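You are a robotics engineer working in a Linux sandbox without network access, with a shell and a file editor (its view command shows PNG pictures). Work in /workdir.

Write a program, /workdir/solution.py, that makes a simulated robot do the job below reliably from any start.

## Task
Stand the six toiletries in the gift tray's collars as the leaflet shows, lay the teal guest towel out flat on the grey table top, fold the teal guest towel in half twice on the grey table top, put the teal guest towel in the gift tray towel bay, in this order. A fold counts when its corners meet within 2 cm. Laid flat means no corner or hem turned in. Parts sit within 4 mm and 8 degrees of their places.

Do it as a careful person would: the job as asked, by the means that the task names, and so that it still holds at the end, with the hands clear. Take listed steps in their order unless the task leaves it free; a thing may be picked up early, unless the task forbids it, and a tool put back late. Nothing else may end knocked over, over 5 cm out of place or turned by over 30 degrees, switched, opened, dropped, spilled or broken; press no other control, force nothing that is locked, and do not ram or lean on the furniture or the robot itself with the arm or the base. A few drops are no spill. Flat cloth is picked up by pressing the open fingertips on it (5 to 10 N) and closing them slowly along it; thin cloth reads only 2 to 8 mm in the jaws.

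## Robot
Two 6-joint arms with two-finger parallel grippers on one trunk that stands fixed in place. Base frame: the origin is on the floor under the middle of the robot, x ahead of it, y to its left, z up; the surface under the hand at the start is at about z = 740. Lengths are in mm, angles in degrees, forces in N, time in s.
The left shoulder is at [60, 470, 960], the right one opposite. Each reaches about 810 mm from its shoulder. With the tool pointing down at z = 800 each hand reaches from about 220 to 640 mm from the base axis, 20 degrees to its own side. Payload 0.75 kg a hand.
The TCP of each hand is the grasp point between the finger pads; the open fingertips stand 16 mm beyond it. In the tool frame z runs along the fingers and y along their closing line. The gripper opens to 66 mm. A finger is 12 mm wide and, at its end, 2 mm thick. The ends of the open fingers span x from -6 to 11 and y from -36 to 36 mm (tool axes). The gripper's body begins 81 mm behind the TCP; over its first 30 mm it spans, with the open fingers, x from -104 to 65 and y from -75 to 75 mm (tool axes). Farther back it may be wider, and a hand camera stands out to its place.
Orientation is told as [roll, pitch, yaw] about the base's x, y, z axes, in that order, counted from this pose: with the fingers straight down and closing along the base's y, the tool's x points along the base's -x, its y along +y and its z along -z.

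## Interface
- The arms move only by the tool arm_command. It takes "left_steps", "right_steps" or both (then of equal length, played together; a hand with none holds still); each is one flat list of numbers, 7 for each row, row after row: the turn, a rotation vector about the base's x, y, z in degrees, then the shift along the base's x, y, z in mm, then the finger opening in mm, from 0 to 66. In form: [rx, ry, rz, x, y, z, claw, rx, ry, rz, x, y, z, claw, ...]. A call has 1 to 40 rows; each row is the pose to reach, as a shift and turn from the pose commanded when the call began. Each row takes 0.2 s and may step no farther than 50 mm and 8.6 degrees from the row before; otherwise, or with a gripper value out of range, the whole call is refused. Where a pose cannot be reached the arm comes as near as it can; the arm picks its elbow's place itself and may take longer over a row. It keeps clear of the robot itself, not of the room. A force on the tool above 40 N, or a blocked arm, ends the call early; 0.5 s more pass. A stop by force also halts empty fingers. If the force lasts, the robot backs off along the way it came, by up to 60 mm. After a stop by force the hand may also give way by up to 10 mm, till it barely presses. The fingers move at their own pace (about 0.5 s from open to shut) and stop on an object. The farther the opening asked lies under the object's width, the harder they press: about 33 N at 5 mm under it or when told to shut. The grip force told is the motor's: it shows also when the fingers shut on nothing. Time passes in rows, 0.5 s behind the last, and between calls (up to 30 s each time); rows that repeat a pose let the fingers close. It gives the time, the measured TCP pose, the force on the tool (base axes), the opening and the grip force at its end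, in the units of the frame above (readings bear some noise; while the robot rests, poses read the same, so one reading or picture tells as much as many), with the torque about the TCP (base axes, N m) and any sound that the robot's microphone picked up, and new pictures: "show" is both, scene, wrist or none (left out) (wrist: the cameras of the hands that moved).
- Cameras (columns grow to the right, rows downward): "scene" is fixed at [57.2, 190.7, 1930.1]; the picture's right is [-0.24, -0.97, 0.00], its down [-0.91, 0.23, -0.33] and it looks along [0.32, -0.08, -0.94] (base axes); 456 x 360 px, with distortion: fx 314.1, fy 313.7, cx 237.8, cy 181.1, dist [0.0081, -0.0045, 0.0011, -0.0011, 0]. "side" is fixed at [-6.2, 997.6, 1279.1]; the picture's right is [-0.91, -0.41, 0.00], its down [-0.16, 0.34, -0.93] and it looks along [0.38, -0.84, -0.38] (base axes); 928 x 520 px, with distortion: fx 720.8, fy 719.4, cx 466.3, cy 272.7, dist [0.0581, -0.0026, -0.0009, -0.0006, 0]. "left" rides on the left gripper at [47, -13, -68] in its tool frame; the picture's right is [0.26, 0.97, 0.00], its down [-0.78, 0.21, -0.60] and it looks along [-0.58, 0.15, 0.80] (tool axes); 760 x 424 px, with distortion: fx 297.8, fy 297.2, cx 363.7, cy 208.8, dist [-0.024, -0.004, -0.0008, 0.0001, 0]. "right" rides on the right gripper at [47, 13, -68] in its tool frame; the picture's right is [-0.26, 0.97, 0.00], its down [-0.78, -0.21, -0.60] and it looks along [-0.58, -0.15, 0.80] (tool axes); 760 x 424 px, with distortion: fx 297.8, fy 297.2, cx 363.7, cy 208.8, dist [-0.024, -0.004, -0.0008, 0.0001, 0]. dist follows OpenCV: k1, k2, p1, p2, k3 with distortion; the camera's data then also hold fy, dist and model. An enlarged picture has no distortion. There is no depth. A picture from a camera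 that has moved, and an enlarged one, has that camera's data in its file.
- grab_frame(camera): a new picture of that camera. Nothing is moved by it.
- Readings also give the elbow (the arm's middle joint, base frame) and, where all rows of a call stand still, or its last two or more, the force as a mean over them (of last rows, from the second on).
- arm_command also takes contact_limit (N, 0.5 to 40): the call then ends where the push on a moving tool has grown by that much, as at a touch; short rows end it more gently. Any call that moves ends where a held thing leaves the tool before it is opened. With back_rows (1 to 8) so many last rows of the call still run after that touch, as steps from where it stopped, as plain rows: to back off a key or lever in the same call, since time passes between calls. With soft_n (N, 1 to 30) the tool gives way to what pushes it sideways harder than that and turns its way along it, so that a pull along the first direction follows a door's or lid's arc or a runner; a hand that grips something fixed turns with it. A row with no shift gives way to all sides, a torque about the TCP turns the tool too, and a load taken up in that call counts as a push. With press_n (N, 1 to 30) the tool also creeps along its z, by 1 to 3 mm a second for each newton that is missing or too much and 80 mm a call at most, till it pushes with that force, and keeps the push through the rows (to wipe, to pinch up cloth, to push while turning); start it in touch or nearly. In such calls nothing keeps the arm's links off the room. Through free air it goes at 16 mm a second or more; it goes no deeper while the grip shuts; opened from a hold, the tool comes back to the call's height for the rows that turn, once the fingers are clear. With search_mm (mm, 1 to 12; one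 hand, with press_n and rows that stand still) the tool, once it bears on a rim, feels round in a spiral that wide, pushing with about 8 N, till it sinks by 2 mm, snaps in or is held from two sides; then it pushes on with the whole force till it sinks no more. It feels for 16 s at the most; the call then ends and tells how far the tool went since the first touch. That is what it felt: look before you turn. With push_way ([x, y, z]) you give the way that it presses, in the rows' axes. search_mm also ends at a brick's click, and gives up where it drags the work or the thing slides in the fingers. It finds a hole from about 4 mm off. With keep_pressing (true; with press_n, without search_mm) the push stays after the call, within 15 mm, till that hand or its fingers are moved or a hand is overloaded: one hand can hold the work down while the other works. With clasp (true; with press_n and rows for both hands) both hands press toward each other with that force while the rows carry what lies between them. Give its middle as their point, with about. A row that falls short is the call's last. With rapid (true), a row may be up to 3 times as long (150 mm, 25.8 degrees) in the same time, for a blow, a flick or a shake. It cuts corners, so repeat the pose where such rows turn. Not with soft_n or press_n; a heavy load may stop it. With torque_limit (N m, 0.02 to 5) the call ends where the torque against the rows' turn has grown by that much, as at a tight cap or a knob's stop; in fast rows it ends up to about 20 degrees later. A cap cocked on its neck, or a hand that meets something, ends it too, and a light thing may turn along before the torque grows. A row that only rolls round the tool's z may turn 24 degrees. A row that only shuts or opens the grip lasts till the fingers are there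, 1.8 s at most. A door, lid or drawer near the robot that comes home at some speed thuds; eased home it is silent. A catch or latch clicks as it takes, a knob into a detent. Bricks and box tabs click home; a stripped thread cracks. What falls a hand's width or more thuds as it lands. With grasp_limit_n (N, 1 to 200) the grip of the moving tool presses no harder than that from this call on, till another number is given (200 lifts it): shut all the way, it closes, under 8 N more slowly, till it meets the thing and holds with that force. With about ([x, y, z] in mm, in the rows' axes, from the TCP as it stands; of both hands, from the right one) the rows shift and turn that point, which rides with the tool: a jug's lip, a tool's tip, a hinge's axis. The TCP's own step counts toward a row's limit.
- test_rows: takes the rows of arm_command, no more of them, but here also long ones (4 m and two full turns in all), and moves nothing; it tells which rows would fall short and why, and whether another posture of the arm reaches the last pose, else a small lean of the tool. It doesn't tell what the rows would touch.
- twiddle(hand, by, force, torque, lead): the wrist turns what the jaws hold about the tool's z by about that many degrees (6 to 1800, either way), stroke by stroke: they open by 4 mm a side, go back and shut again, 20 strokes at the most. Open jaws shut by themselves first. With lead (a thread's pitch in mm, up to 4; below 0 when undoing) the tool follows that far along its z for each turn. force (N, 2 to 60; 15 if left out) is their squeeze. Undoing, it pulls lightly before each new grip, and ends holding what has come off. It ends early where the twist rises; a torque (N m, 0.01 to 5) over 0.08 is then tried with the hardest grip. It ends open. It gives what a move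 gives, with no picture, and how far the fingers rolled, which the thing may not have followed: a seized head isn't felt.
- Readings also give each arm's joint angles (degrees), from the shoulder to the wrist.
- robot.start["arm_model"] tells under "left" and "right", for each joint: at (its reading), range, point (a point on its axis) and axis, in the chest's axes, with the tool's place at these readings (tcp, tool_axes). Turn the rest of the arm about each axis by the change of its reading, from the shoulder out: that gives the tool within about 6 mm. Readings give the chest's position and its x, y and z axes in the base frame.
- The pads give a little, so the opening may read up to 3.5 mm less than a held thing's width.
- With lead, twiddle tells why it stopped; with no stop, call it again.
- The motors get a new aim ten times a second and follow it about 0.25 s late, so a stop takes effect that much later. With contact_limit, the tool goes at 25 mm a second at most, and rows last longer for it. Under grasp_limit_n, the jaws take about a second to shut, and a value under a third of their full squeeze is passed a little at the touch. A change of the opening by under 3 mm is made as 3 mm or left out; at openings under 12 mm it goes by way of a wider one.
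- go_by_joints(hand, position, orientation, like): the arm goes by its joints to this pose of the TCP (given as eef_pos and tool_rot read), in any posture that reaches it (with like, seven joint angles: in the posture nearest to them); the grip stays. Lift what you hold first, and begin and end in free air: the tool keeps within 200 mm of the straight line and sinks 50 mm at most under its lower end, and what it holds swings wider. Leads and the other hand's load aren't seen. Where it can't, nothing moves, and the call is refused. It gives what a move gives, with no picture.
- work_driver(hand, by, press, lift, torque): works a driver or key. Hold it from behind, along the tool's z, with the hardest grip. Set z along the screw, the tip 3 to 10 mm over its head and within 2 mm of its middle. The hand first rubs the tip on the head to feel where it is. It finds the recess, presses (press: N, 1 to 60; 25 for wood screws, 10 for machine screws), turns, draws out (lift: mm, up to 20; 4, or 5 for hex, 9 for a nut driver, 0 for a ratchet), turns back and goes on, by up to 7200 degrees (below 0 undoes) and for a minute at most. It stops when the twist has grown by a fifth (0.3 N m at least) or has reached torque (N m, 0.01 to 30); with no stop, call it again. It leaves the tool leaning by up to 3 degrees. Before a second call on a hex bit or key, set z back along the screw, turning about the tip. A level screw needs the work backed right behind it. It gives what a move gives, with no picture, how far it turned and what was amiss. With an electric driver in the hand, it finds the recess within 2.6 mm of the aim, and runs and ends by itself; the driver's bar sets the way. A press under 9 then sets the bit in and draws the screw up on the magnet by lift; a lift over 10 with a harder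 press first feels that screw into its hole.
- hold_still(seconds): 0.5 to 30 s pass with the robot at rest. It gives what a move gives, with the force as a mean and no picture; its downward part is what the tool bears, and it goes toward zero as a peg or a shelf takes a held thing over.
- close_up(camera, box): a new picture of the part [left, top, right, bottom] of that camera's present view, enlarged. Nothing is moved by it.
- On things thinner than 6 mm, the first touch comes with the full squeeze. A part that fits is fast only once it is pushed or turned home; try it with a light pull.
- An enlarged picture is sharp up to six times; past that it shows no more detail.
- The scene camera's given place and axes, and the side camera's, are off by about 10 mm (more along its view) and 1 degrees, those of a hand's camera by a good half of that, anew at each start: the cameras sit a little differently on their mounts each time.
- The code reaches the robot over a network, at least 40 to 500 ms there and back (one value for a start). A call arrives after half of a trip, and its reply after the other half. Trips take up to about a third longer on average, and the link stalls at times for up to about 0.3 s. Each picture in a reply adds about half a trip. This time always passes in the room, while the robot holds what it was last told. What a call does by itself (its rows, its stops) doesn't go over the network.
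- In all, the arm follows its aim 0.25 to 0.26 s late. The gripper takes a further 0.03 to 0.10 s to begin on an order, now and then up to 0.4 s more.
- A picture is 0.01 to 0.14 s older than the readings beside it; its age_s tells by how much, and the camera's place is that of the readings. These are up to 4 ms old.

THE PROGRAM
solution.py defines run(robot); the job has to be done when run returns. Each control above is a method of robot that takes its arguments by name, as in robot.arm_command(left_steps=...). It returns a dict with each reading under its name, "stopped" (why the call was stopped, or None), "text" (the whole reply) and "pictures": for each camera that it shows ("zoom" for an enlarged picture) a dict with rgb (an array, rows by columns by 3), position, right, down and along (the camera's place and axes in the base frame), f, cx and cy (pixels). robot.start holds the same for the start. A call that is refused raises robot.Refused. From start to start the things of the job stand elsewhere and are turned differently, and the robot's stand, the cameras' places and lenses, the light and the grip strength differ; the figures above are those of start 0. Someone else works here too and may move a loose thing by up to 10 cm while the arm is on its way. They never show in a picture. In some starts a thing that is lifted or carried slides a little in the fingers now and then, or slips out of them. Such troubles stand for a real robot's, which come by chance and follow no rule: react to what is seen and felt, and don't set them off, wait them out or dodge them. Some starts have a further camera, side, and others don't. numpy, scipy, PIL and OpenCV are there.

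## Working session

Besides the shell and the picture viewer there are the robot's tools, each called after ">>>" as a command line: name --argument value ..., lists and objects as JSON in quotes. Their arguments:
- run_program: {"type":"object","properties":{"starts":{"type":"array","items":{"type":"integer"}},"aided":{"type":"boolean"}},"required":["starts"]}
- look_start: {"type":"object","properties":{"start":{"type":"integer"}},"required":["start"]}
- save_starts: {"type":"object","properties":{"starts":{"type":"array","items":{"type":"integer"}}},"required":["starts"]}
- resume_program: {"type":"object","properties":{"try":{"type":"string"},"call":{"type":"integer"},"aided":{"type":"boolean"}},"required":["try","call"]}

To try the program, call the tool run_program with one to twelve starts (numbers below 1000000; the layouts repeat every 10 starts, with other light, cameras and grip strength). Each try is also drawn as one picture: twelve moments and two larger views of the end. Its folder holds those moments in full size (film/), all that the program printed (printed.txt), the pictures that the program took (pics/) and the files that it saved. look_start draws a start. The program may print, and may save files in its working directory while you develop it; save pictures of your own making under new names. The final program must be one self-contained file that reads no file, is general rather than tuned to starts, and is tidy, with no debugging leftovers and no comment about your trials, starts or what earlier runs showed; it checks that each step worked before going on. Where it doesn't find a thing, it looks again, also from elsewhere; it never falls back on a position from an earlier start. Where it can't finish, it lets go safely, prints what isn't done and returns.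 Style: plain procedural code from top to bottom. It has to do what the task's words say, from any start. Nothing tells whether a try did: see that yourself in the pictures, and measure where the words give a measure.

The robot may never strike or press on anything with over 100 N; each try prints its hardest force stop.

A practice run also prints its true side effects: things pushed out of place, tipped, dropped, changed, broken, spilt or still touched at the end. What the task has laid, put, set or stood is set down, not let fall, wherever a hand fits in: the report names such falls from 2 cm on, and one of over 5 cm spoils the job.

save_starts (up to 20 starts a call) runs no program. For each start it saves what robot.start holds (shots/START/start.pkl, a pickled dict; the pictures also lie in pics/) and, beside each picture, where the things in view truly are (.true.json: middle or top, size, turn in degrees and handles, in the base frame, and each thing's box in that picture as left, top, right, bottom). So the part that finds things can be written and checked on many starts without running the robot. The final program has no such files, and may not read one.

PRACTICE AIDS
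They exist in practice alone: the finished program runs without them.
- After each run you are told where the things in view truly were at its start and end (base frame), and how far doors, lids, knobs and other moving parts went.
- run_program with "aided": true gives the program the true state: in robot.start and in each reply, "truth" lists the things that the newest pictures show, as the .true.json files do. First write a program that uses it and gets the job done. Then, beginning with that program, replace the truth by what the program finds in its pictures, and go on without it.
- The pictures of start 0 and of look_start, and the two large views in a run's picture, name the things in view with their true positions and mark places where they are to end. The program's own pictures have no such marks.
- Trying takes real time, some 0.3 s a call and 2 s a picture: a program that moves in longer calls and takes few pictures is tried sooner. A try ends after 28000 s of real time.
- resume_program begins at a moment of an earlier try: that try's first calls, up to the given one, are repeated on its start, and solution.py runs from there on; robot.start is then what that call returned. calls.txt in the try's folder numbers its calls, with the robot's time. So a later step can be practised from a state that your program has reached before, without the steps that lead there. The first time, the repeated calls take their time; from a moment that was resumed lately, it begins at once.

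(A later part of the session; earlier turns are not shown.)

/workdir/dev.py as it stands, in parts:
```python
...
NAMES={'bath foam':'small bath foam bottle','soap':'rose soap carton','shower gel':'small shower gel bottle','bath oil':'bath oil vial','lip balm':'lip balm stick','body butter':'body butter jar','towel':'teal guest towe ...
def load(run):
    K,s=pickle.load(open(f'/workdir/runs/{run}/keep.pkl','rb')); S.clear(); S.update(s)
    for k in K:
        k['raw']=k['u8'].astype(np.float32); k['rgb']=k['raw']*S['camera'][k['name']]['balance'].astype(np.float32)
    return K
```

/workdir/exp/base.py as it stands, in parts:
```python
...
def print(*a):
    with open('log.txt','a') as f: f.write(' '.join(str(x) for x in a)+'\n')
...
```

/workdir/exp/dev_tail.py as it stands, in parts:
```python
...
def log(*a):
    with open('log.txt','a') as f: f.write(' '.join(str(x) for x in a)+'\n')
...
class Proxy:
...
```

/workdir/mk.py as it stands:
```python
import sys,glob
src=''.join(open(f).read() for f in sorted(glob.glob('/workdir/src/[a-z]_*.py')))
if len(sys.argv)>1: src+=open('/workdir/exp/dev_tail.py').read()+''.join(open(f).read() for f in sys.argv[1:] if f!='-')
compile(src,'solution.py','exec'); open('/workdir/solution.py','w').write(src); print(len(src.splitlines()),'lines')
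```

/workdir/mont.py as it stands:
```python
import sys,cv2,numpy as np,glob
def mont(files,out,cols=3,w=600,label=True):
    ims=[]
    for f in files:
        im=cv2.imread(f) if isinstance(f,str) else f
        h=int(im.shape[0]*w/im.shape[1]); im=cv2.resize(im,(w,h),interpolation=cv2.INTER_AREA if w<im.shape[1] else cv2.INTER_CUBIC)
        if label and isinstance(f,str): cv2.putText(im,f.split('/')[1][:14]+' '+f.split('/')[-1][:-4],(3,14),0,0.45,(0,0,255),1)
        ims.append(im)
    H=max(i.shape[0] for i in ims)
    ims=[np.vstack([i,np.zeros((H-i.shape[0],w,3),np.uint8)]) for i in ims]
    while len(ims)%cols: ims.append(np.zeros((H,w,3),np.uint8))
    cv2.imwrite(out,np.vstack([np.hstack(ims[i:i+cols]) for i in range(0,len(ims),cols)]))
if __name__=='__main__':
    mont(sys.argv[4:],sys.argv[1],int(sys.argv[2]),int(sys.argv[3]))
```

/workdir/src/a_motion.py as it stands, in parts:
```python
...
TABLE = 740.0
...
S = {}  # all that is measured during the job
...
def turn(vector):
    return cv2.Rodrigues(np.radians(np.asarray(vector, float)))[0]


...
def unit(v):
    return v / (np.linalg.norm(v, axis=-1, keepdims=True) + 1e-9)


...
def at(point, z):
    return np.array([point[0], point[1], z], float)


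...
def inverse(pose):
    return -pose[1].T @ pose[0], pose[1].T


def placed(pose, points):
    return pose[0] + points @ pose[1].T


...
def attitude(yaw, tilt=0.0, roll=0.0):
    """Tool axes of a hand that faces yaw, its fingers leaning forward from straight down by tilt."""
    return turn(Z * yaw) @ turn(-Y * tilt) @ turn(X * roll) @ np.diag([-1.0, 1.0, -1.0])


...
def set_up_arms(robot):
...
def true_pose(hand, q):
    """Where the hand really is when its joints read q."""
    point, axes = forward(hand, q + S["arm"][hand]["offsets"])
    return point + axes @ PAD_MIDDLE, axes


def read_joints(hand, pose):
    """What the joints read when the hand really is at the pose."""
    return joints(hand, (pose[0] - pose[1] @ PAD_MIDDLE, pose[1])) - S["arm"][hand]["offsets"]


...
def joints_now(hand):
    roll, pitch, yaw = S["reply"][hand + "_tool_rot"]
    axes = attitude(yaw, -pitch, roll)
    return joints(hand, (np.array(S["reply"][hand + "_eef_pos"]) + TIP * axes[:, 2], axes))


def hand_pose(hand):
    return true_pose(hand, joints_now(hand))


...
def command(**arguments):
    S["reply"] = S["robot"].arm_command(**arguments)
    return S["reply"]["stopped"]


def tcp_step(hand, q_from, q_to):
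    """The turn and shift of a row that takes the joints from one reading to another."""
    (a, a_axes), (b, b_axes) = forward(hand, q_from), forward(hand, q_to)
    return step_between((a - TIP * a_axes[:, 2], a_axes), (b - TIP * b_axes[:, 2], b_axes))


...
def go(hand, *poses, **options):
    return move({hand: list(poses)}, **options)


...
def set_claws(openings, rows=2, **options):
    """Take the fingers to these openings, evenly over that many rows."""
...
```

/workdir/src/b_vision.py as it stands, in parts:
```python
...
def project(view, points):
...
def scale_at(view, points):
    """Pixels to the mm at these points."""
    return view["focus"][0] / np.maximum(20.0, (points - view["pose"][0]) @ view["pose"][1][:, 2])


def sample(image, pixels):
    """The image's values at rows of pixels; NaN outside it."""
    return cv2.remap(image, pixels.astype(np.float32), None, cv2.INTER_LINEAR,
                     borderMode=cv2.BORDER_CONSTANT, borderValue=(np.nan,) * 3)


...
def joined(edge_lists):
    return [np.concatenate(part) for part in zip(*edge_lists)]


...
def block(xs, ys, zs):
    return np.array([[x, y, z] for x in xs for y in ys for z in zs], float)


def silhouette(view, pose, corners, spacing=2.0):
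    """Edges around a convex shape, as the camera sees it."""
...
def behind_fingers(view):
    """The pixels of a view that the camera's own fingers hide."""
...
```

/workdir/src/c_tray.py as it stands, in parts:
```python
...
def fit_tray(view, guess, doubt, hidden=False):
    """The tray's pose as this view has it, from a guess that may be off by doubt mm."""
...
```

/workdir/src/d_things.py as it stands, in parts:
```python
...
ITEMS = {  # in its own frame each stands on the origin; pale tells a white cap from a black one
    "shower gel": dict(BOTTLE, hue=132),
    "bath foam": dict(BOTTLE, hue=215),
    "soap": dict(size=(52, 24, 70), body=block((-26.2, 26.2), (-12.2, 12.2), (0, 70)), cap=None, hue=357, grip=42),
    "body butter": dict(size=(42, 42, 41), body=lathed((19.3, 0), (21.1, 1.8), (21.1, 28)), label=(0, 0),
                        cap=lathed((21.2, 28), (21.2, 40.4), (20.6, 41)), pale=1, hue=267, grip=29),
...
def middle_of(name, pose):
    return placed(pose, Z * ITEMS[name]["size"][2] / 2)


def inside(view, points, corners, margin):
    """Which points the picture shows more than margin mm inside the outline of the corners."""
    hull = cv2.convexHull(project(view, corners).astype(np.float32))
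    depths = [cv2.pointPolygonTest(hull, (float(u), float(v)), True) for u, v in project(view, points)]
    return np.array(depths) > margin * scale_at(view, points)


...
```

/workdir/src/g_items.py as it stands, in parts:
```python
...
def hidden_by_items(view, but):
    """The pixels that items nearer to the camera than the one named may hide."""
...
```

View /workdir/v/a.png

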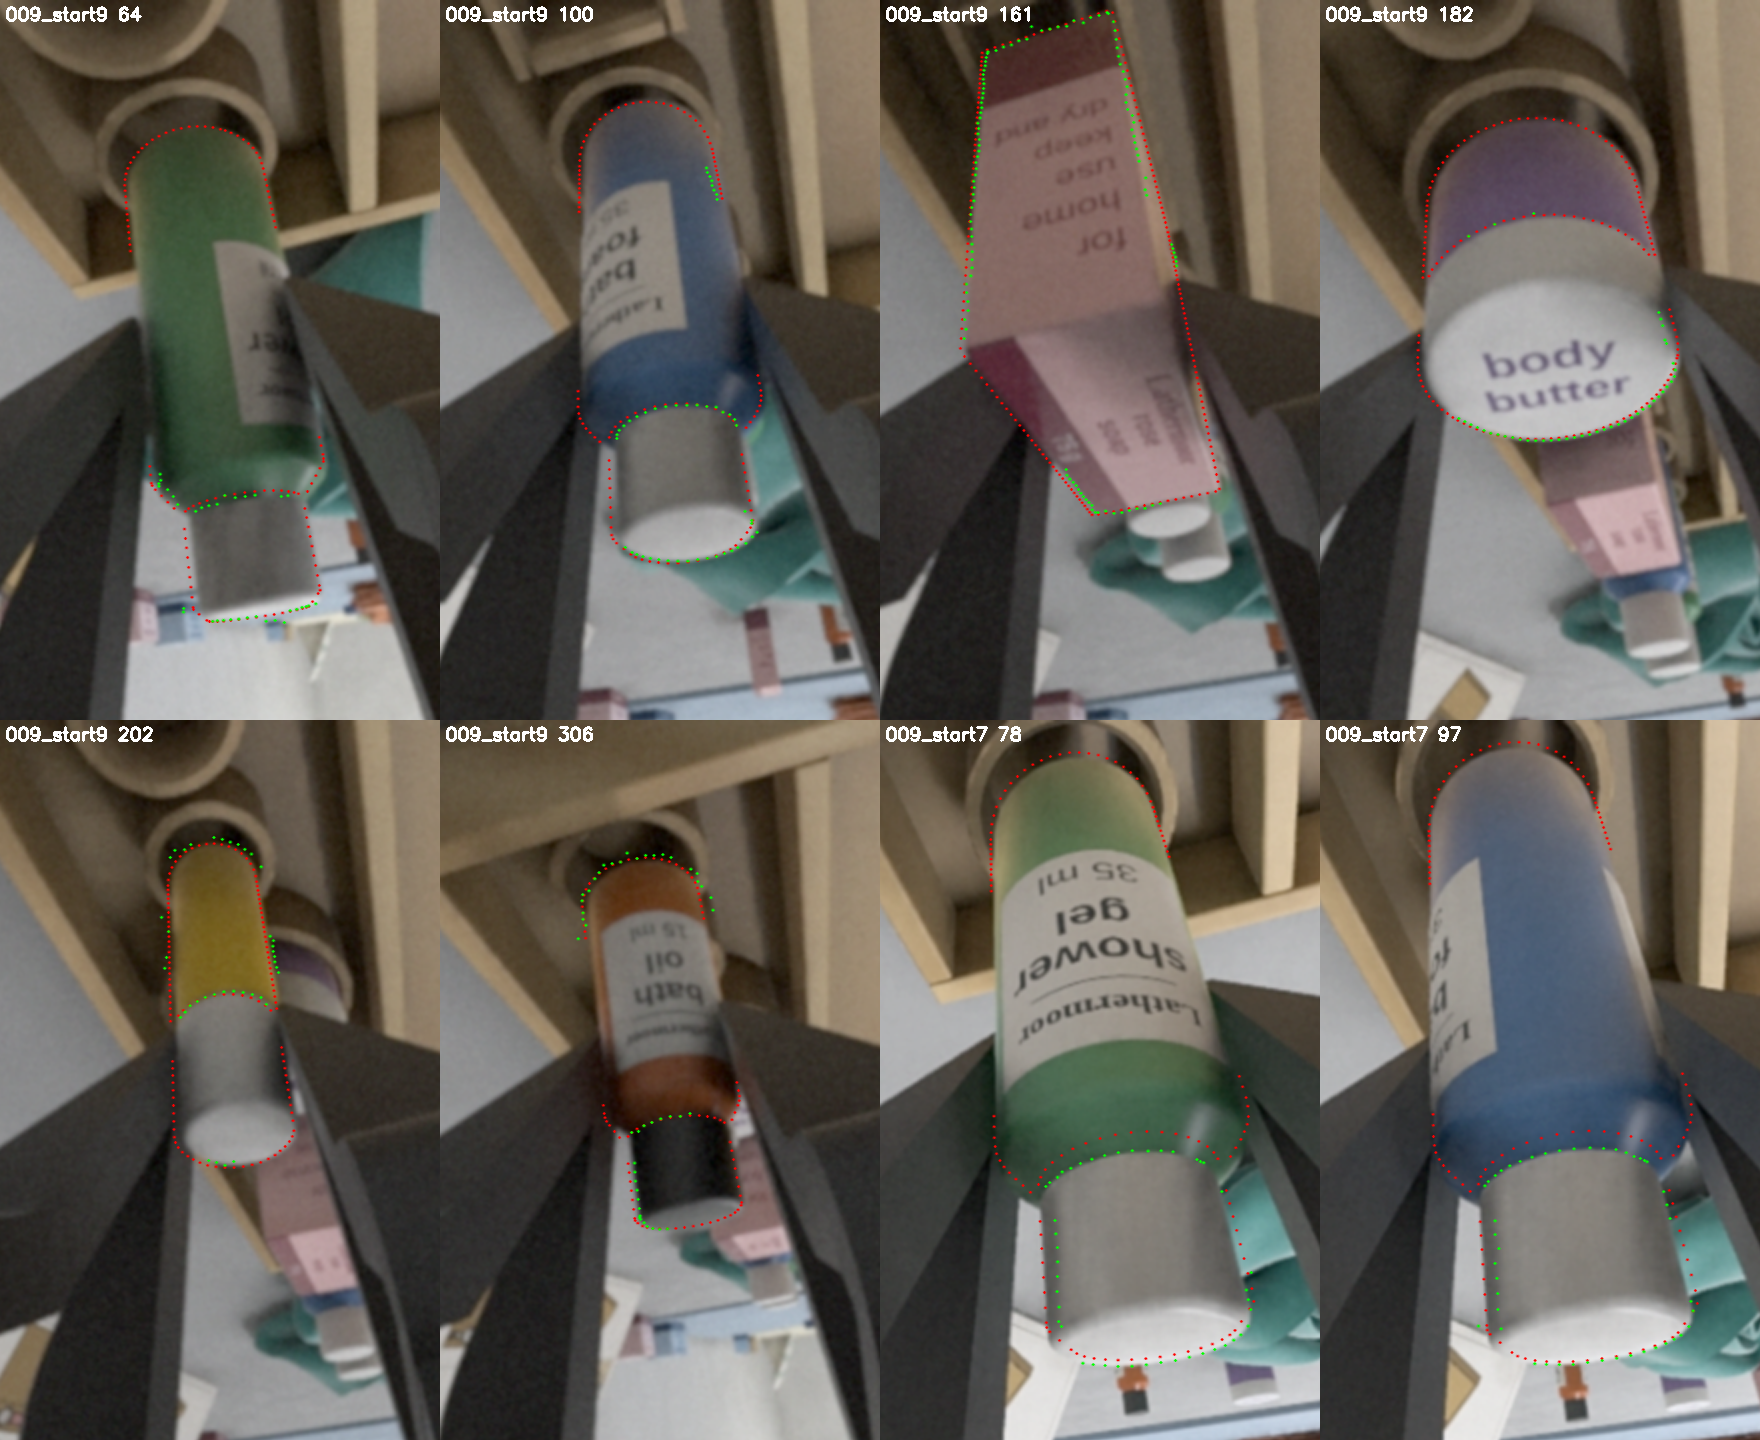

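```bash
cd /workdir && cat > t23.py <<'E'
exec(open('dev.py').read())
def outline_of(view,name,pose):
    item=ITEMS[name]; body=silhouette(view,pose,item['body'],1.5)
    if item['cap'] is None: return body
    bare=~inside(view,placed(pose,body[0]),placed(pose,item['cap']),-0.7)
    return joined([[part[bare] for part in body],silhouette(view,pose,item['cap'],1.5)])
def trace_item(view,name,guess,pivot,ways,reaches,hidden=False):
    """ways: 3x6 steps"""
    blur=max(0.8,0.35*float(scale_at(view,middle_of(name,guess))))
    image=cv2.GaussianBlur(np.log(view['rgb']+15).astype(np.float32),(0,0),blur)
    image[behind_fingers(view)|hidden]=np.nan
    slopes=[cv2.Sobel(image,-1,*d,ksize=1)*blur for d in ((1,0),(0,1))]
    best=np.zeros(3)
    def posed(v):
        s=v@ways; return pivot+turn(s[:3])@(guess[0]-pivot)+s[3:],turn(s[:3])@guess[1]
    for steps,counts in reaches:
        pose=posed(best); points,along,_=outline_of(view,name,pose)
        tangent=unit(project(view,placed(pose,points+along))-project(view,placed(pose,points)))
        trials=best+block(*(s*np.arange(-c,c+1) for s,c in zip(steps,counts)))
        pixels=project(view,np.array([placed(posed(v),points) for v in trials]))
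        edge=np.linalg.norm(sample(slopes[0],pixels)*tangent[:,1:]-sample(slopes[1],pixels)*tangent[:,:1],axis=-1)
        score=np.nan_to_num(np.tanh(edge/CLIP),nan=0.3).mean(1)-PRI*np.minimum(np.linalg.norm(trials*[.5,1,1],axis=1),4)
        best=trials[score.argmax()]
    e=edge[score.argmax()]
    return posed(best),np.mean(e[~np.isnan(e)]>0.04),best
if __name__=='__main__':
  for CLIP,PRI in ((0.12,0.005),(0.25,0.003)):
   errs=[]
   for run in ('009_start0','009_start4','009_start7','009_start9'):
    K=load(run); last=None
    for k in K:
        if k['tag']=='feel_grip' and k['name']=='right' and k['fit'][0][1]<-200 and (k['item']!=last or k['truth'][NAMES[k['item']]]['tilt']>5):
            last=n=k['item']; T=k['truth']; tt=T[NAMES['tray']]; it=T[NAMES[n]]
            S['tray']=k['tray']; S['item']=k['items']; S['held']=k['held']
            tp=(at(tt['centre'],TABLE),turn(Z*(tt['yaw']+90)))
            want=placed(inverse(tp),np.array(it['centre']))
            hid=hidden_by_items(k,None); p,sh,f=fit_tray(k,k['tray'],3,hid)
            h=true_pose('right',k['q']); ways=np.zeros((3,6)); ways[0,:3]=h[1][:,1]; ways[1,3:]=h[1][:,0]; ways[2,3:]=h[1][:,2]; t0=time.time()
            q,s,b=trace_item(k,n,k['guess'],h[0]-6*h[1][:,2],ways,(((2,1,1),(12,9,9)),((.5,.25,.25),(5,6,6))))
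            e=placed(inverse(p),middle_of(n,q))-want
            if sh>.75: errs.append(e)
            print(run[-6:],k['n'],f'{n:12}','guess',placed(inverse(p),middle_of(n,k['guess']))-want,'fit',e,b,round(s,2),round(sh,2),it['tilt'],round(np.degrees(np.arccos(q[1][2,2])),1),round(time.time()-t0,1))
   print(np.mean(errs,0),np.std(errs,0))
E
python3 t23.py
```

```text
start0 76 shower gel   guess [ 0.58 -0.3   5.91] fit [0.58 2.19 0.37] [ 3.   -0.75  6.25] 0.96 0.92 1 3.6 0.7
start0 158 bath foam    guess [ 0.08 -0.14  0.6 ] fit [ 0.08  4.71 -4.87] [16.   -5.    8.75] 0.98 0.93 1 16.4 0.5
start0 198 soap         guess [0.55 3.05 3.89] fit [0.57 3.04 0.16] [2.   0.75 3.75] 0.98 0.88 0 2.0 0.5
start4 61 shower gel   guess [-1.29  2.37  1.6 ] fit [-1.22 -1.44 -4.29] [1.   5.5  4.25] 0.87 0.92 0 1.0 0.5
start4 94 bath foam    guess [-1.83  0.63  1.17] fit [-1.84 -2.85  2.07] [ 7.    2.25 -1.5 ] 0.97 0.94 0 6.8 0.5
start4 111 bath foam    guess [  0.43 -19.39  -1.82] fit [  0.58 -24.64   0.47] [21.5  1.  -3.5] 0.97 0.4 20 21.3 0.5
start4 118 bath foam    guess [ -3.26 -16.81  -3.19] fit [ -3.05 -22.39   0.26] [22.    0.75 -4.5 ] 0.96 0.4 20 21.7 0.5
start4 152 soap         guess [ -1.48 -16.24   0.08] fit [ -1.48 -17.3   -8.02] [0.   3.75 7.25] 0.9 0.47 0 0.6 0.5
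start4 164 soap         guess [-1.39  0.83 -1.85] fit [-1.36  1.51  0.27] [-14.     1.25  -2.5 ] 0.98 0.96 14 14.4 0.5
start4 166 soap         guess [-0.92  0.1   3.99] fit [-0.86  1.96  0.6 ] [-11.     0.5    3.25] 1.0 0.88 11 11.3 0.5
start4 174 soap         guess [-1.08 -2.38  1.54] fit [-1.02  0.59  0.5 ] [-21.5    0.25   1.  ] 1.0 0.82 22 21.4 0.5
start4 182 soap         guess [-0.2  -2.09  0.61] fit [-0.17  1.27 -0.11] [-24.     0.25   0.75] 0.99 0.83 25 24.2 0.5
start4 188 soap         guess [-0.67 -2.61 -0.09] fit [-0.99 -4.66 10.82] [20.5  -3.5  -9.25] 0.9 0.83 27 20.6 0.5
start4 250 body butter  guess [-0.76  1.57  0.8 ] fit [-0.77  0.44  1.71] [ 0.    0.75 -1.25] 0.98 0.83 0 0.4 0.5
start4 283 lip balm     guess [-0.68  1.92  1.71] fit [ -0.55   0.76 -10.57] [-16.5   10.25  10.  ] 0.91 0.83 1 16.8 0.4
start4 324 bath oil     guess [-0.55  1.52  1.45] fit [-0.47  3.03 -7.48] [5.  1.5 9. ] 0.95 0.73 1 4.5 0.4
start7 78 shower gel   guess [-0.86 -0.91  0.84] fit [-0.86  0.44  1.18] [ 1.   -1.5   0.25] 0.98 0.93 1 1.2 0.5
start7 97 bath foam    guess [-0.26 -1.81  0.68] fit [-0.28  0.72  0.34] [ 2.5 -2.5  1.5] 0.99 0.91 1 3.4 0.5
start7 140 soap         guess [-0.83 -0.87 -0.15] fit [-0.83 -1.56 -0.17] [-0.5   0.75 -0.25] 1.0 1.0 1 0.4 0.5
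start7 184 body butter  guess [-1.24 -0.9   0.99] fit [-1.25 -0.02  0.78] [ 0.   -0.75  0.5 ] 1.0 0.94 1 0.4 0.4
start7 206 lip balm     guess [-1.56  4.24  1.17] fit [-1.56  3.8   0.85] [1.   0.25 0.25] 1.0 0.74 1 1.1 0.4
start9 64 shower gel   guess [-0.12  0.45  0.96] fit [-0.12  5.55 -0.86] [ 5.   -3.75  3.75] 1.0 0.93 0 4.9 0.5
start9 100 bath foam    guess [0.38 0.8  1.83] fit [0.39 2.62 0.52] [ 2.  -1.5  2. ] 0.99 0.95 0 1.8 0.4
start9 111 bath foam    guess [ 2.17 -8.52 -0.61] fit [ 2.28 -9.45  3.01] [ 7.   -1.25 -3.75] 0.89 0.44 16 6.5 0.5
start9 113 bath foam    guess [ -1.6  -13.33   2.16] fit [ -1.72 -21.73  -0.01] [ 1.5  8.5 -0.5] 0.9 0.43 14 1.0 0.5
start9 119 bath foam    guess [-1.81 -8.23  2.42] fit [ -2.3  -16.71  -5.09] [-1.  10.5  4.5] 0.9 0.39 15 1.4 0.5
start9 127 bath foam    guess [-0.55 -6.36  2.  ] fit [ -1.23 -11.46  -9.95] [-1.5  9.   9.5] 0.93 0.41 12 1.8 0.5
start9 161 soap         guess [-0.23  0.66  1.2 ] fit [-0.25  1.66  0.32] [ 0.5  -0.75  1.25] 1.0 0.77 1 0.4 0.5
start9 182 body butter  guess [ 0.05 -0.39  1.76] fit [0.05 0.28 0.99] [ 0.5 -0.5  1. ] 0.99 0.79 0 0.8 0.4
start9 202 lip balm     guess [-0.58 -0.12  1.75] fit [-0.56 -0.58 -7.51] [-10.5    6.5    7.25] 0.97 0.75 0 10.2 0.4
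start9 306 bath oil     guess [-0.43 -2.04  0.43] fit [-0.43  1.7  -2.11] [ 2.   -2.    4.25] 1.0 0.7 0 2.2 0.4
[-0.54  0.79 -0.37] [0.64 2.27 4.01]
start0 76 shower gel   guess [ 0.58 -0.3   5.91] fit [0.58 2.19 0.37] [ 3.   -0.75  6.25] 0.96 0.92 1 3.6 0.5
start0 158 bath foam    guess [ 0.08 -0.14  0.6 ] fit [ 0.08  4.71 -4.87] [16.   -5.    8.75] 0.98 0.93 1 16.4 0.5
start0 198 soap         guess [0.55 3.05 3.89] fit [0.57 3.28 0.24] [2.   0.5  3.75] 0.98 0.88 0 2.0 0.5
start4 61 shower gel   guess [-1.29  2.37  1.6 ] fit [-1.2  -2.65 -4.01] [-1.    6.75  3.5 ] 0.85 0.92 0 1.1 0.5
start4 94 bath foam    guess [-1.83  0.63  1.17] fit [-1.79 -3.92 -3.38] [1.   5.75 2.75] 0.88 0.94 0 0.9 0.5
start4 111 bath foam    guess [  0.43 -19.39  -1.82] fit [  0.65 -26.5    0.61] [26.5  2.  -4. ] 0.96 0.4 20 26.3 0.5
start4 118 bath foam    guess [ -3.26 -16.81  -3.19] fit [ -2.92 -25.35   1.36] [23.   3.  -6.5] 0.87 0.4 20 22.7 0.5
start4 152 soap         guess [ -1.48 -16.24   0.08] fit [ -1.48 -17.53  -7.2 ] [1.  3.5 6.5] 0.86 0.47 0 1.0 0.4
start4 164 soap         guess [-1.39  0.83 -1.85] fit [-1.36  1.6   0.04] [-14.     1.25  -2.25] 0.97 0.96 14 14.4 0.5
start4 166 soap         guess [-0.92  0.1   3.99] fit [-0.87  2.19  0.68] [-11.     0.25   3.25] 1.0 0.88 11 11.3 0.5
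start4 174 soap         guess [-1.08 -2.38  1.54] fit [-1.02  0.59  0.5 ] [-21.5    0.25   1.  ] 1.0 0.82 22 21.4 0.5
start4 182 soap         guess [-0.2  -2.09  0.61] fit [-0.16  1.58 -0.28] [-24.   0.   1.] 0.99 0.83 25 24.2 0.5
start4 188 soap         guess [-0.67 -2.61 -0.09] fit [-0.98 -4.77 10.48] [20.   -3.25 -9.  ] 0.9 0.83 27 20.1 0.5
start4 250 body butter  guess [-0.76  1.57  0.8 ] fit [-0.78  0.08  1.93] [ 1.    0.75 -1.5 ] 0.95 0.83 0 1.3 0.4
start4 283 lip balm     guess [-0.68  1.92  1.71] fit [-0.66 -0.55  1.43] [7.   0.5  0.25] 1.0 0.83 1 6.8 0.4
start4 324 bath oil     guess [-0.55  1.52  1.45] fit [-0.55  1.04  1.5 ] [-1.5   0.5  -0.25] 0.96 0.73 1 2.3 0.4
start7 78 shower gel   guess [-0.86 -0.91  0.84] fit [-0.86  0.69  1.06] [ 1.5  -1.75  0.5 ] 0.97 0.93 1 1.7 0.5
start7 97 bath foam    guess [-0.26 -1.81  0.68] fit [-0.28  0.72  0.34] [ 2.5 -2.5  1.5] 0.99 0.91 1 3.4 0.5
start7 140 soap         guess [-0.83 -0.87 -0.15] fit [-0.83 -1.66 -0.17] [ 0.    0.75 -0.25] 0.99 1.0 1 0.8 0.5
start7 184 body butter  guess [-1.24 -0.9   0.99] fit [-1.25 -0.43  1.16] [ 0.  -0.5  0. ] 1.0 0.94 1 0.4 0.5
start7 206 lip balm     guess [-1.56  4.24  1.17] fit [-1.56  3.83  0.99] [1.5  0.   0.25] 1.0 0.74 1 1.6 0.4
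start9 64 shower gel   guess [-0.12  0.45  0.96] fit [-0.12  4.53 -0.5 ] [ 4. -3.  3.] 1.0 0.93 0 3.9 0.5
start9 100 bath foam    guess [0.38 0.8  1.83] fit [0.39 2.62 0.52] [ 2.  -1.5  2. ] 0.99 0.95 0 1.8 0.4
start9 111 bath foam    guess [ 2.17 -8.52 -0.61] fit [ 2.21 -8.49  1.23] [ 9.   -2.   -1.75] 0.87 0.44 16 8.5 0.5
start9 113 bath foam    guess [ -1.6  -13.33   2.16] fit [ -1.95 -21.96  -4.68] [-1.5  10.5   3.75] 0.88 0.43 14 2.1 0.5
start9 119 bath foam    guess [-1.81 -8.23  2.42] fit [ -2.14 -16.21  -2.48] [1.   9.   2.25] 0.88 0.39 15 0.7 0.5
start9 127 bath foam    guess [-0.55 -6.36  2.  ] fit [ -1.1  -12.82  -7.29] [-2.5  9.5  6.5] 0.9 0.41 12 2.8 0.5
start9 161 soap         guess [-0.23  0.66  1.2 ] fit [-0.25  1.66  0.32] [ 0.5  -0.75  1.25] 1.0 0.77 1 0.4 0.5
start9 182 body butter  guess [ 0.05 -0.39  1.76] fit [0.05 0.12 1.46] [ 0.5 -0.5  0.5] 0.98 0.79 0 0.8 0.4
start9 202 lip balm     guess [-0.58 -0.12  1.75] fit [-0.57  1.85 -0.73] [ 0. -1.  3.] 1.0 0.75 0 0.4 0.4
start9 306 bath oil     guess [-0.43 -2.04  0.43] fit [-0.43  1.7  -2.11] [ 2.   -2.    4.25] 1.0 0.7 0 2.2 0.4
[-0.54  0.69  0.31] [0.64 2.4  2.86]
```

```bash
cd /workdir && cat > exp/e6.py <<'E'
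def run(robot):
    robot=Proxy(robot); set_up_arms(robot); np.set_printoptions(precision=2)
    h='right'
    def show(tag): log('     ',tag,'q',joints_now(h),'tip',hand_pose(h)[0],'lag',S['arm'][h]['lag'])
    def hold(t): S['reply']=robot.hold_still(seconds=t); show(f'hold {t}')
    P=np.array([460.,-340,900]); A=attitude(90,20)
    go(h,(P+60*Z,attitude(45,10)),(P+60*Z,A),(P,A)); show('arrive'); hold(.5); hold(2); hold(5)
    set_claws({h:30},rows=4); show('claw'); hold(1)
    command(right_steps=[0,0,0,0,0,0,30]*3); show('still rows')
    for d in ([1,1,-1,1,1,1],[-1,-1,1,-1,-1,-1],[1,1,1,1,1,1]):
        d=np.array(d)
        for a in (0.6,0.3,0.15,0.15,0.3):
            q=joints_now(h); go(h,true_pose(h,q+a*d),pace=10); log('      want',a*d,'got',joints_now(h)-q); S['reply']=robot.hold_still(seconds=1); log('              later',joints_now(h)-q)
    for i in range(3):
        p=hand_pose(h); go(h,(p[0]-12*Z,p[1]),pace=5,rest=1); log('      down',hand_pose(h)[0]-p[0])
    go(h,(np.array([330.,-300,950]),attitude(40)))
    for x,y,z,yaw,tilt in ((232,72,770,71,20),(232,72,770,60,8),(260,72,770,71,20),(290,72,770,71,20),(200,-100,750,70,0),(200,-100,750,0,0),(230,-100,750,0,0),(200,-300,750,0,0),(200,-300,750,90,0),(200,-300,750,-90,0),(230,-100,750,0,30),(260,-100,750,0,30),(230,-100,750,90,45),(200,-100,750,90,45)):
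        q=read_joints(h,(np.array([x,y,z],float),attitude(yaw,tilt)))
        r=robot.test_rows(right_steps=[float(v) for v in (*tcp_step(h,joints_now(h),q),30)])
        log((x,y,z,yaw,tilt),q,r['text'][:400])
E
python3 mk.py exp/e6.py
```

```text
1443 lines
```

>>> run_program --starts '[4,7]' --aided true

```text
start 4: the program ran to its end; ended at 65 s after 55 calls; force stops 0; side effects: none; picture: runs/010_start4/film.png
truly, at the start (base frame, mm): small shower gel bottle middle [235.0, 135.0, 783.0], turned 0.0 degrees; small bath foam bottle middle [358.0, 194.0, 783.0], turned -62.0 degrees; rose soap carton middle [485.0, 322.0, 775.0], turned -39.0 degrees; body butter jar middle [384.0, 310.0, 760.0], turned 85.0 degrees; lip balm stick middle [307.0, 203.0, 773.0], turned -31.0 degrees; bath oil vial middle [424.0, 175.0, 772.0], turned 145.0 degrees; teal guest towel middle [437.0, -62.0, 763.0], its own corners [[453.0, 15.0, 743.0], [384.0, -62.0, 743.0], [354.0, -191.0, 746.0], [492.0, 0.0, 776.0]], 23% lying open; grey table top top [528.0, -100.0, 740.0], turned 90.0 degrees; gift tray towel bay top [328.0, -410.0, 746.0], turned 90.0 degrees; gift set leaflet middle [630.0, -201.0, 873.0], turned -92.0 degrees; gift tray middle [363.0, -410.0, 755.0], turned -90.0 degrees
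truly, at the end (base frame, mm): small shower gel bottle middle [235.0, 135.0, 783.0], turned 0.0 degrees; small bath foam bottle middle [358.0, 194.0, 783.0], turned -62.0 degrees; rose soap carton middle [485.0, 322.0, 775.0], turned -39.0 degrees; body butter jar middle [384.0, 310.0, 760.0], turned 85.0 degrees; lip balm stick middle [307.0, 203.0, 773.0], turned -31.0 degrees; bath oil vial middle [424.0, 175.0, 772.0], turned 145.0 degrees; teal guest towel middle [437.0, -62.0, 763.0], its own corners [[453.0, 15.0, 743.0], [384.0, -62.0, 743.0], [354.0, -191.0, 746.0], [492.0, 0.0, 776.0]], 23% lying open; grey table top top [528.0, -100.0, 740.0], turned 90.0 degrees; gift tray towel bay top [328.0, -410.0, 746.0], turned 90.0 degrees; gift tray middle [363.0, -410.0, 755.0], turned -90.0 degrees; gift set leaflet middle [630.0, -201.0, 873.0], turned -92.0 degrees

start 7: the program ran to its end; ended at 77 s after 55 calls; force stops 0; side effects: none; picture: runs/010_start7/film.png
truly, at the start (base frame, mm): small shower gel bottle middle [601.0, 364.0, 783.0], turned 160.0 degrees; small bath foam bottle middle [347.0, 56.0, 783.0], turned -140.0 degrees; rose soap carton middle [392.0, 288.0, 775.0], turned -168.0 degrees; body butter jar middle [484.0, 290.0, 760.0], turned -180.0 degrees; lip balm stick middle [403.0, 89.0, 773.0], turned -122.0 degrees; bath oil vial middle [569.0, 123.0, 772.0], turned -107.0 degrees; teal guest towel middle [491.0, 12.0, 763.0], its own corners [[491.0, 92.0, 743.0], [435.0, 4.0, 743.0], [422.0, -125.0, 748.0], [542.0, 89.0, 748.0]], 23% lying open; grey table top top [578.0, -50.0, 740.0], turned 90.0 degrees; gift tray towel bay top [378.0, -360.0, 746.0], turned 90.0 degrees; gift tray middle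 [413.0, -360.0, 755.0], turned -90.0 degrees; gift set leaflet middle [747.0, -27.0, 873.0], turned -77.0 degrees
truly, at the end (base frame, mm): small shower gel bottle middle [601.0, 364.0, 783.0], turned 160.0 degrees; small bath foam bottle middle [347.0, 56.0, 783.0], turned -140.0 degrees; rose soap carton middle [392.0, 288.0, 775.0], turned -168.0 degrees; body butter jar middle [484.0, 290.0, 760.0], turned -180.0 degrees; lip balm stick middle [403.0, 89.0, 773.0], turned -122.0 degrees; bath oil vial middle [569.0, 123.0, 772.0], turned -107.0 degrees; teal guest towel middle [491.0, 12.0, 763.0], its own corners [[491.0, 92.0, 743.0], [435.0, 4.0, 743.0], [422.0, -125.0, 748.0], [542.0, 89.0, 748.0]], 23% lying open; grey table top top [578.0, -50.0, 740.0], turned 90.0 degrees; gift tray towel bay top [378.0, -360.0, 746.0], turned 90.0 degrees; gift tray middle [413.0, -360.0, 755.0], turned -90.0 degrees
```

```bash
cd /workdir/runs && grep -v "^#" 010_start4/log.txt | cut -c1-330; grep -v "^#" 010_start7/log.txt | head -40
```

```text
      arrive q [  7.78  26.81  -0.71  22.95  64.96 -92.32] tip [ 456.23 -340.94  898.43] lag [-0.27  0.56  0.49  0.15 -0.14 -0.32]
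      hold 0.5 q [  7.75  26.86  -0.7   22.96  64.98 -92.28] tip [ 456.11 -341.14  898.03] lag [-0.27  0.56  0.49  0.15 -0.14 -0.32]
      hold 2 q [  7.74  26.99  -0.69  22.75  64.98 -92.34] tip [ 455.88 -341.9   896.82] lag [-0.27  0.56  0.49  0.15 -0.14 -0.32]
      hold 5 q [  7.72  27.04  -0.55  22.79  64.87 -92.34] tip [ 455.46 -342.    895.82] lag [-0.27  0.56  0.49  0.15 -0.14 -0.32]
      claw q [  7.73  27.08  -0.56  22.91  64.91 -92.3 ] tip [ 455.33 -341.57  895.73] lag [-0.27  0.56  0.49  0.15 -0.14 -0.32]
      hold 1 q [  7.72  27.08  -0.52  22.91  64.88 -92.33] tip [ 455.23 -341.67  895.53] lag [-0.27  0.56  0.49  0.15 -0.14 -0.32]
      still rows q [  7.71  27.05  -0.46  22.92  64.85 -92.36] tip [ 455.03 -341.77  895.43] lag [-0.27  0.56  0.49  0.15 -0.14 -0.32]
      want [ 0.6  0.6 -0.6  0.6  0.6  0.6] got [ 0.74  0.34 -0.69  0.42  0.67  0.9 ]
              later [ 0.79  0.48 -0.96  0.4   0.77  1.  ]
      want [ 0.3  0.3 -0.3  0.3  0.3  0.3] got [ 0.25  0.41 -0.41  0.02  0.44  0.41]
              later [ 0.27  0.46 -0.5   0.01  0.47  0.45]
      want [ 0.15  0.15 -0.15  0.15  0.15  0.15] got [ 0.16 -0.03  0.03  0.35 -0.02  0.17]
              later [ 0.18 -0.   -0.03  0.46  0.    0.15]
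      want [ 0.15  0.15 -0.15  0.15  0.15  0.15] got [ 0.05  0.33 -0.25  0.04  0.4   0.28]
              later [ 0.13  0.36 -0.31  0.03  0.44  0.28]
      want [ 0.3  0.3 -0.3  0.3  0.3  0.3] got [ 0.36 -0.02  0.01  0.25 -0.05  0.31]
              later [ 0.32  0.05 -0.11  0.47  0.06  0.29]
      want [-0.6 -0.6  0.6 -0.6 -0.6 -0.6] got [-0.59 -0.44  0.69 -0.57 -0.67 -0.74]
              later [-0.57 -0.48  0.72 -0.68 -0.68 -0.67]
      want [-0.3 -0.3  0.3 -0.3 -0.3 -0.3] got [-0.24 -0.09  0.04 -0.6  -0.09 -0.39]
              later [-0.28 -0.14  0.1  -0.6  -0.1  -0.44]
      want [-0.15 -0.15  0.15 -0.15 -0.15 -0.15] got [-0.06 -0.13  0.11  0.   -0.37 -0.05]
              later [-0.11 -0.19  0.16 -0.   -0.34 -0.09]
      want [-0.15 -0.15  0.15 -0.15 -0.15 -0.15] got [-0.1  -0.2   0.17 -0.13 -0.13 -0.3 ]
              later [-0.12 -0.24  0.23 -0.13 -0.14 -0.33]
      want [-0.3 -0.3  0.3 -0.3 -0.3 -0.3] got [-0.42 -0.28  0.23 -0.36 -0.25 -0.4 ]
              later [-0.42 -0.35  0.36 -0.45 -0.41 -0.38]
      want [0.6 0.6 0.6 0.6 0.6 0.6] got [0.56 0.27 0.76 0.56 0.69 0.94]
              later [0.53 0.4  0.82 0.82 0.96 0.91]
      want [0.3 0.3 0.3 0.3 0.3 0.3] got [ 0.17  0.15  0.4   0.34 -0.03 -0.01]
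              later [ 0.19  0.14  0.49  0.36 -0.04  0.06]
      want [0.15 0.15 0.15 0.15 0.15 0.15] got [ 0.13  0.21 -0.07  0.27  0.36  0.13]
              later [ 0.14  0.24 -0.03  0.28  0.39  0.11]
      want [0.15 0.15 0.15 0.15 0.15 0.15] got [ 0.29  0.3   0.1  -0.07  0.38  0.54]
              later [ 0.31  0.34  0.11 -0.06  0.44  0.54]
      want [0.3 0.3 0.3 0.3 0.3 0.3] got [0.22 0.29 0.07 0.33 0.12 0.09]
              later [0.24 0.32 0.11 0.35 0.16 0.09]
      down [ -0.17   0.35 -11.49]
      down [  0.21   0.19 -10.8 ]
      down [ -0.42   0.   -13.5 ]
(232, 72, 770, 71, 20) [ 72.61  53.94 -20.22  -0.93  36.29   2.26] every row is in reach
(232, 72, 770, 60, 8) [ 73.04  61.16 -36.84  -2.12  57.9   14.05] every row is in reach
(260, 72, 770, 71, 20) [ 69.58  55.47 -23.28   0.79  37.81  -1.96] every row is in reach
(290, 72, 770, 71, 20) [ 66.47  57.46 -27.24   2.42  39.86  -6.12] every row is in reach
(200, -100, 750, 70, 0) [69.3  40.82  7.96  0.   41.22 -0.7 ] right hand would fall short: row 1 (row 1: the arm would meet the robot's body; short by 41.0 mm and 4.0 degrees; no clear posture reaches the last pose from here; it does with the tool turned by [-13.0, 27.0, 1.0] degrees about the base axes)
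(200, -100, 750, 0, 0) [69.02 40.66  8.28  0.   41.06 69.02] right hand would fall short: row 1 (row 1: the arm would meet the robot's body; short by 7.0 mm and 1.0 degrees; no clear posture reaches the last pose from here; it does with the tool turned by [-11.0, 11.0, 0.0] degrees about the base axes)
(230, -100, 750, 0, 0) [65.09 42.13  5.32  0.   42.55 65.09] every row is in reach
(200, -300, 750, 0, 0) [50.16 21.35 47.11  0.   21.54 50.16] right hand would fall short: row 1 (row 1: the arm would meet the robot's body; short by 6.0 mm and 1.0 degrees; no clear posture reaches the last pose from here; it does with the tool turned by [-11.0, 11.0, 0.0] degrees about the base axes)
(200, -300, 750, 90, 0) [ 50.89  21.38  47.05   0.    21.57 -39.11] right hand would fall short: row 1 (row 1: the arm would meet the robot's body; short by 29.0 mm and 6.0 degrees; no clear posture reaches the last pose from here; it does with the tool turned by [0.0, 30.0, 1.0] degrees about the base axes)
(200, -300, 750, -90, 0) [ 50.23  21.07  47.68   0.    21.25 140.23] right hand would fall short: row 1 (row 1: the arm would meet the robot's body; short by 29.0 mm and 15.0 degrees; no clear posture reaches the last pose from here; it does with the tool turned by [0.0, 30.0, -1.0] degrees about the base axes)
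(230, -100, 750, 0, 30) [ 80.23  42.44  13.25 -49.69  40.26 120.72] right hand would fall short: row 1 (row 1: the arm would meet the robot's body; short by 40.0 mm and 7.0 degrees; no clear posture reaches the last pose from here; it does with the tool turned by [0.0, 30.0, 0.0] degrees about the base axes)
(260, -100, 750, 0, 30) [ 75.78  43.12  11.73 -50.6   38.84 117.18] right hand would fall short: row 1 (row 1: the arm would meet the robot's body; short by 34.0 mm and 6.0 degrees; no clear posture reaches the last pose from here; it does with the tool turned by [-18.0, 21.0, -11.0] degrees about the base axes)
(230, -100, 750, 90, 45) [  52.19   40.28   34.38  129.05   33.93 -163.1 ] right hand would fall short: row 1 (row 1: the arm would meet the robot's body; short by 28.0 mm and 6.0 degrees; no clear posture reaches the last pose from here; it does with the tool turned by [0.0, 10.0, 11.0] degrees about the base axes)
(200, -100, 750, 90, 45) [  57.42   39.3    37.97  138.18   34.82 -168.01] right hand would fall short: row 1 (row 1: the arm would meet the robot's body; short by 54.0 mm and 11.0 degrees; no clear posture reaches the last pose from here)
      arrive q [  8.06  26.21  -0.74  22.87  65.23 -91.52] tip [ 455.18 -339.04  902.73] lag [-0.27  0.56  0.49  0.15 -0.14 -0.32]
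      hold 0.5 q [  8.02  26.36  -0.64  23.03  64.98 -91.62] tip [ 455.49 -338.91  901.34] lag [-0.27  0.56  0.49  0.15 -0.14 -0.32]
      hold 2 q [  8.02  26.39  -0.58  23.04  64.99 -91.66] tip [ 455.06 -338.91  900.84] lag [-0.27  0.56  0.49  0.15 -0.14 -0.32]
      hold 5 q [  8.02  26.46  -0.49  23.07  65.01 -91.64] tip [ 454.41 -338.91  899.94] lag [-0.27  0.56  0.49  0.15 -0.14 -0.32]
      claw q [  8.04  26.45  -0.43  22.97  64.96 -91.59] tip [ 454.21 -339.14  899.63] lag [-0.27  0.56  0.49  0.15 -0.14 -0.32]
      hold 1 q [  8.06  26.45  -0.39  22.98  64.92 -91.59] tip [ 454.11 -339.04  899.43] lag [-0.27  0.56  0.49  0.15 -0.14 -0.32]
      still rows q [  8.08  26.53  -0.46  22.98  65.   -91.57] tip [ 454.08 -338.84  899.23] lag [-0.27  0.56  0.49  0.15 -0.14 -0.32]
      want [ 0.6  0.6 -0.6  0.6  0.6  0.6] got [ 0.89  0.47 -0.75  0.32  0.41  0.88]
              later [ 0.89  0.83 -1.22  0.74  1.09  0.82]
      want [ 0.3  0.3 -0.3  0.3  0.3  0.3] got [ 0.    0.25 -0.19  0.02  0.    0.07]
              later [ 0.01  0.35 -0.37  0.11  0.18  0.06]
      want [ 0.15  0.15 -0.15  0.15  0.15  0.15] got [ 0.04  0.04 -0.    0.01 -0.15  0.02]
              later [ 0.06  0.08 -0.06  0.01 -0.14  0.05]
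      want [ 0.15  0.15 -0.15  0.15  0.15  0.15] got [ 0.01  0.32  0.03  0.4   0.17 -0.03]
              later [ 0.09  0.33 -0.05  0.39  0.25 -0.01]
      want [ 0.3  0.3 -0.3  0.3  0.3  0.3] got [ 0.13  0.31 -0.45  0.21  0.55  0.18]
              later [ 0.12  0.36 -0.52  0.31  0.57  0.13]
      want [-0.6 -0.6  0.6 -0.6 -0.6 -0.6] got [-0.52 -0.4   0.55 -0.59 -0.56 -0.73]
              later [-0.57 -0.59  0.8  -0.58 -0.77 -0.9 ]
      want [-0.3 -0.3  0.3 -0.3 -0.3 -0.3] got [-0.16 -0.26  0.1  -0.59 -0.29 -0.09]
              later [-0.15 -0.33  0.17 -0.7  -0.41 -0.04]
      want [-0.15 -0.15  0.15 -0.15 -0.15 -0.15] got [-0.11  0.    0.02  0.   -0.01 -0.02]
              later [-0.14 -0.05  0.1   0.01 -0.03 -0.05]
      want [-0.15 -0.15  0.15 -0.15 -0.15 -0.15] got [-0.19 -0.15  0.28  0.01 -0.28 -0.41]
              later [-0.21 -0.21  0.4   0.02 -0.32 -0.45]
      want [-0.3 -0.3  0.3 -0.3 -0.3 -0.3] got [-0.32 -0.12  0.09 -0.35 -0.04 -0.22]
              later [-0.32 -0.33  0.44 -0.31 -0.39 -0.19]
      want [0.6 0.6 0.6 0.6 0.6 0.6] got [0.37 0.36 0.51 0.62 0.93 0.69]
              later [0.39 0.43 0.49 0.62 1.07 0.69]
      want [0.3 0.3 0.3 0.3 0.3 0.3] got [0.31 0.31 0.32 0.36 0.31 0.17]
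              later [0.32 0.38 0.26 0.36 0.49 0.17]
      want [0.15 0.15 0.15 0.15 0.15 0.15] got [ 0.11 -0.    0.55  0.02 -0.21  0.09]
              later [ 0.13 -0.05  0.72  0.15 -0.23 -0.  ]
      want [0.15 0.15 0.15 0.15 0.15 0.15] got [ 0.17  0.02  0.11  0.09 -0.13  0.44]
              later [ 0.2   0.04  0.18  0.11 -0.12  0.43]
      want [0.3 0.3 0.3 0.3 0.3 0.3] got [0.22 0.29 0.01 0.34 0.61 0.3 ]
              later [0.25 0.32 0.04 0.35 0.64 0.29]
      down [  1.44  -0.38 -11.53]
      down [ -0.71   0.12 -12.69]
      down [ -0.39   0.5  -12.7 ]
```

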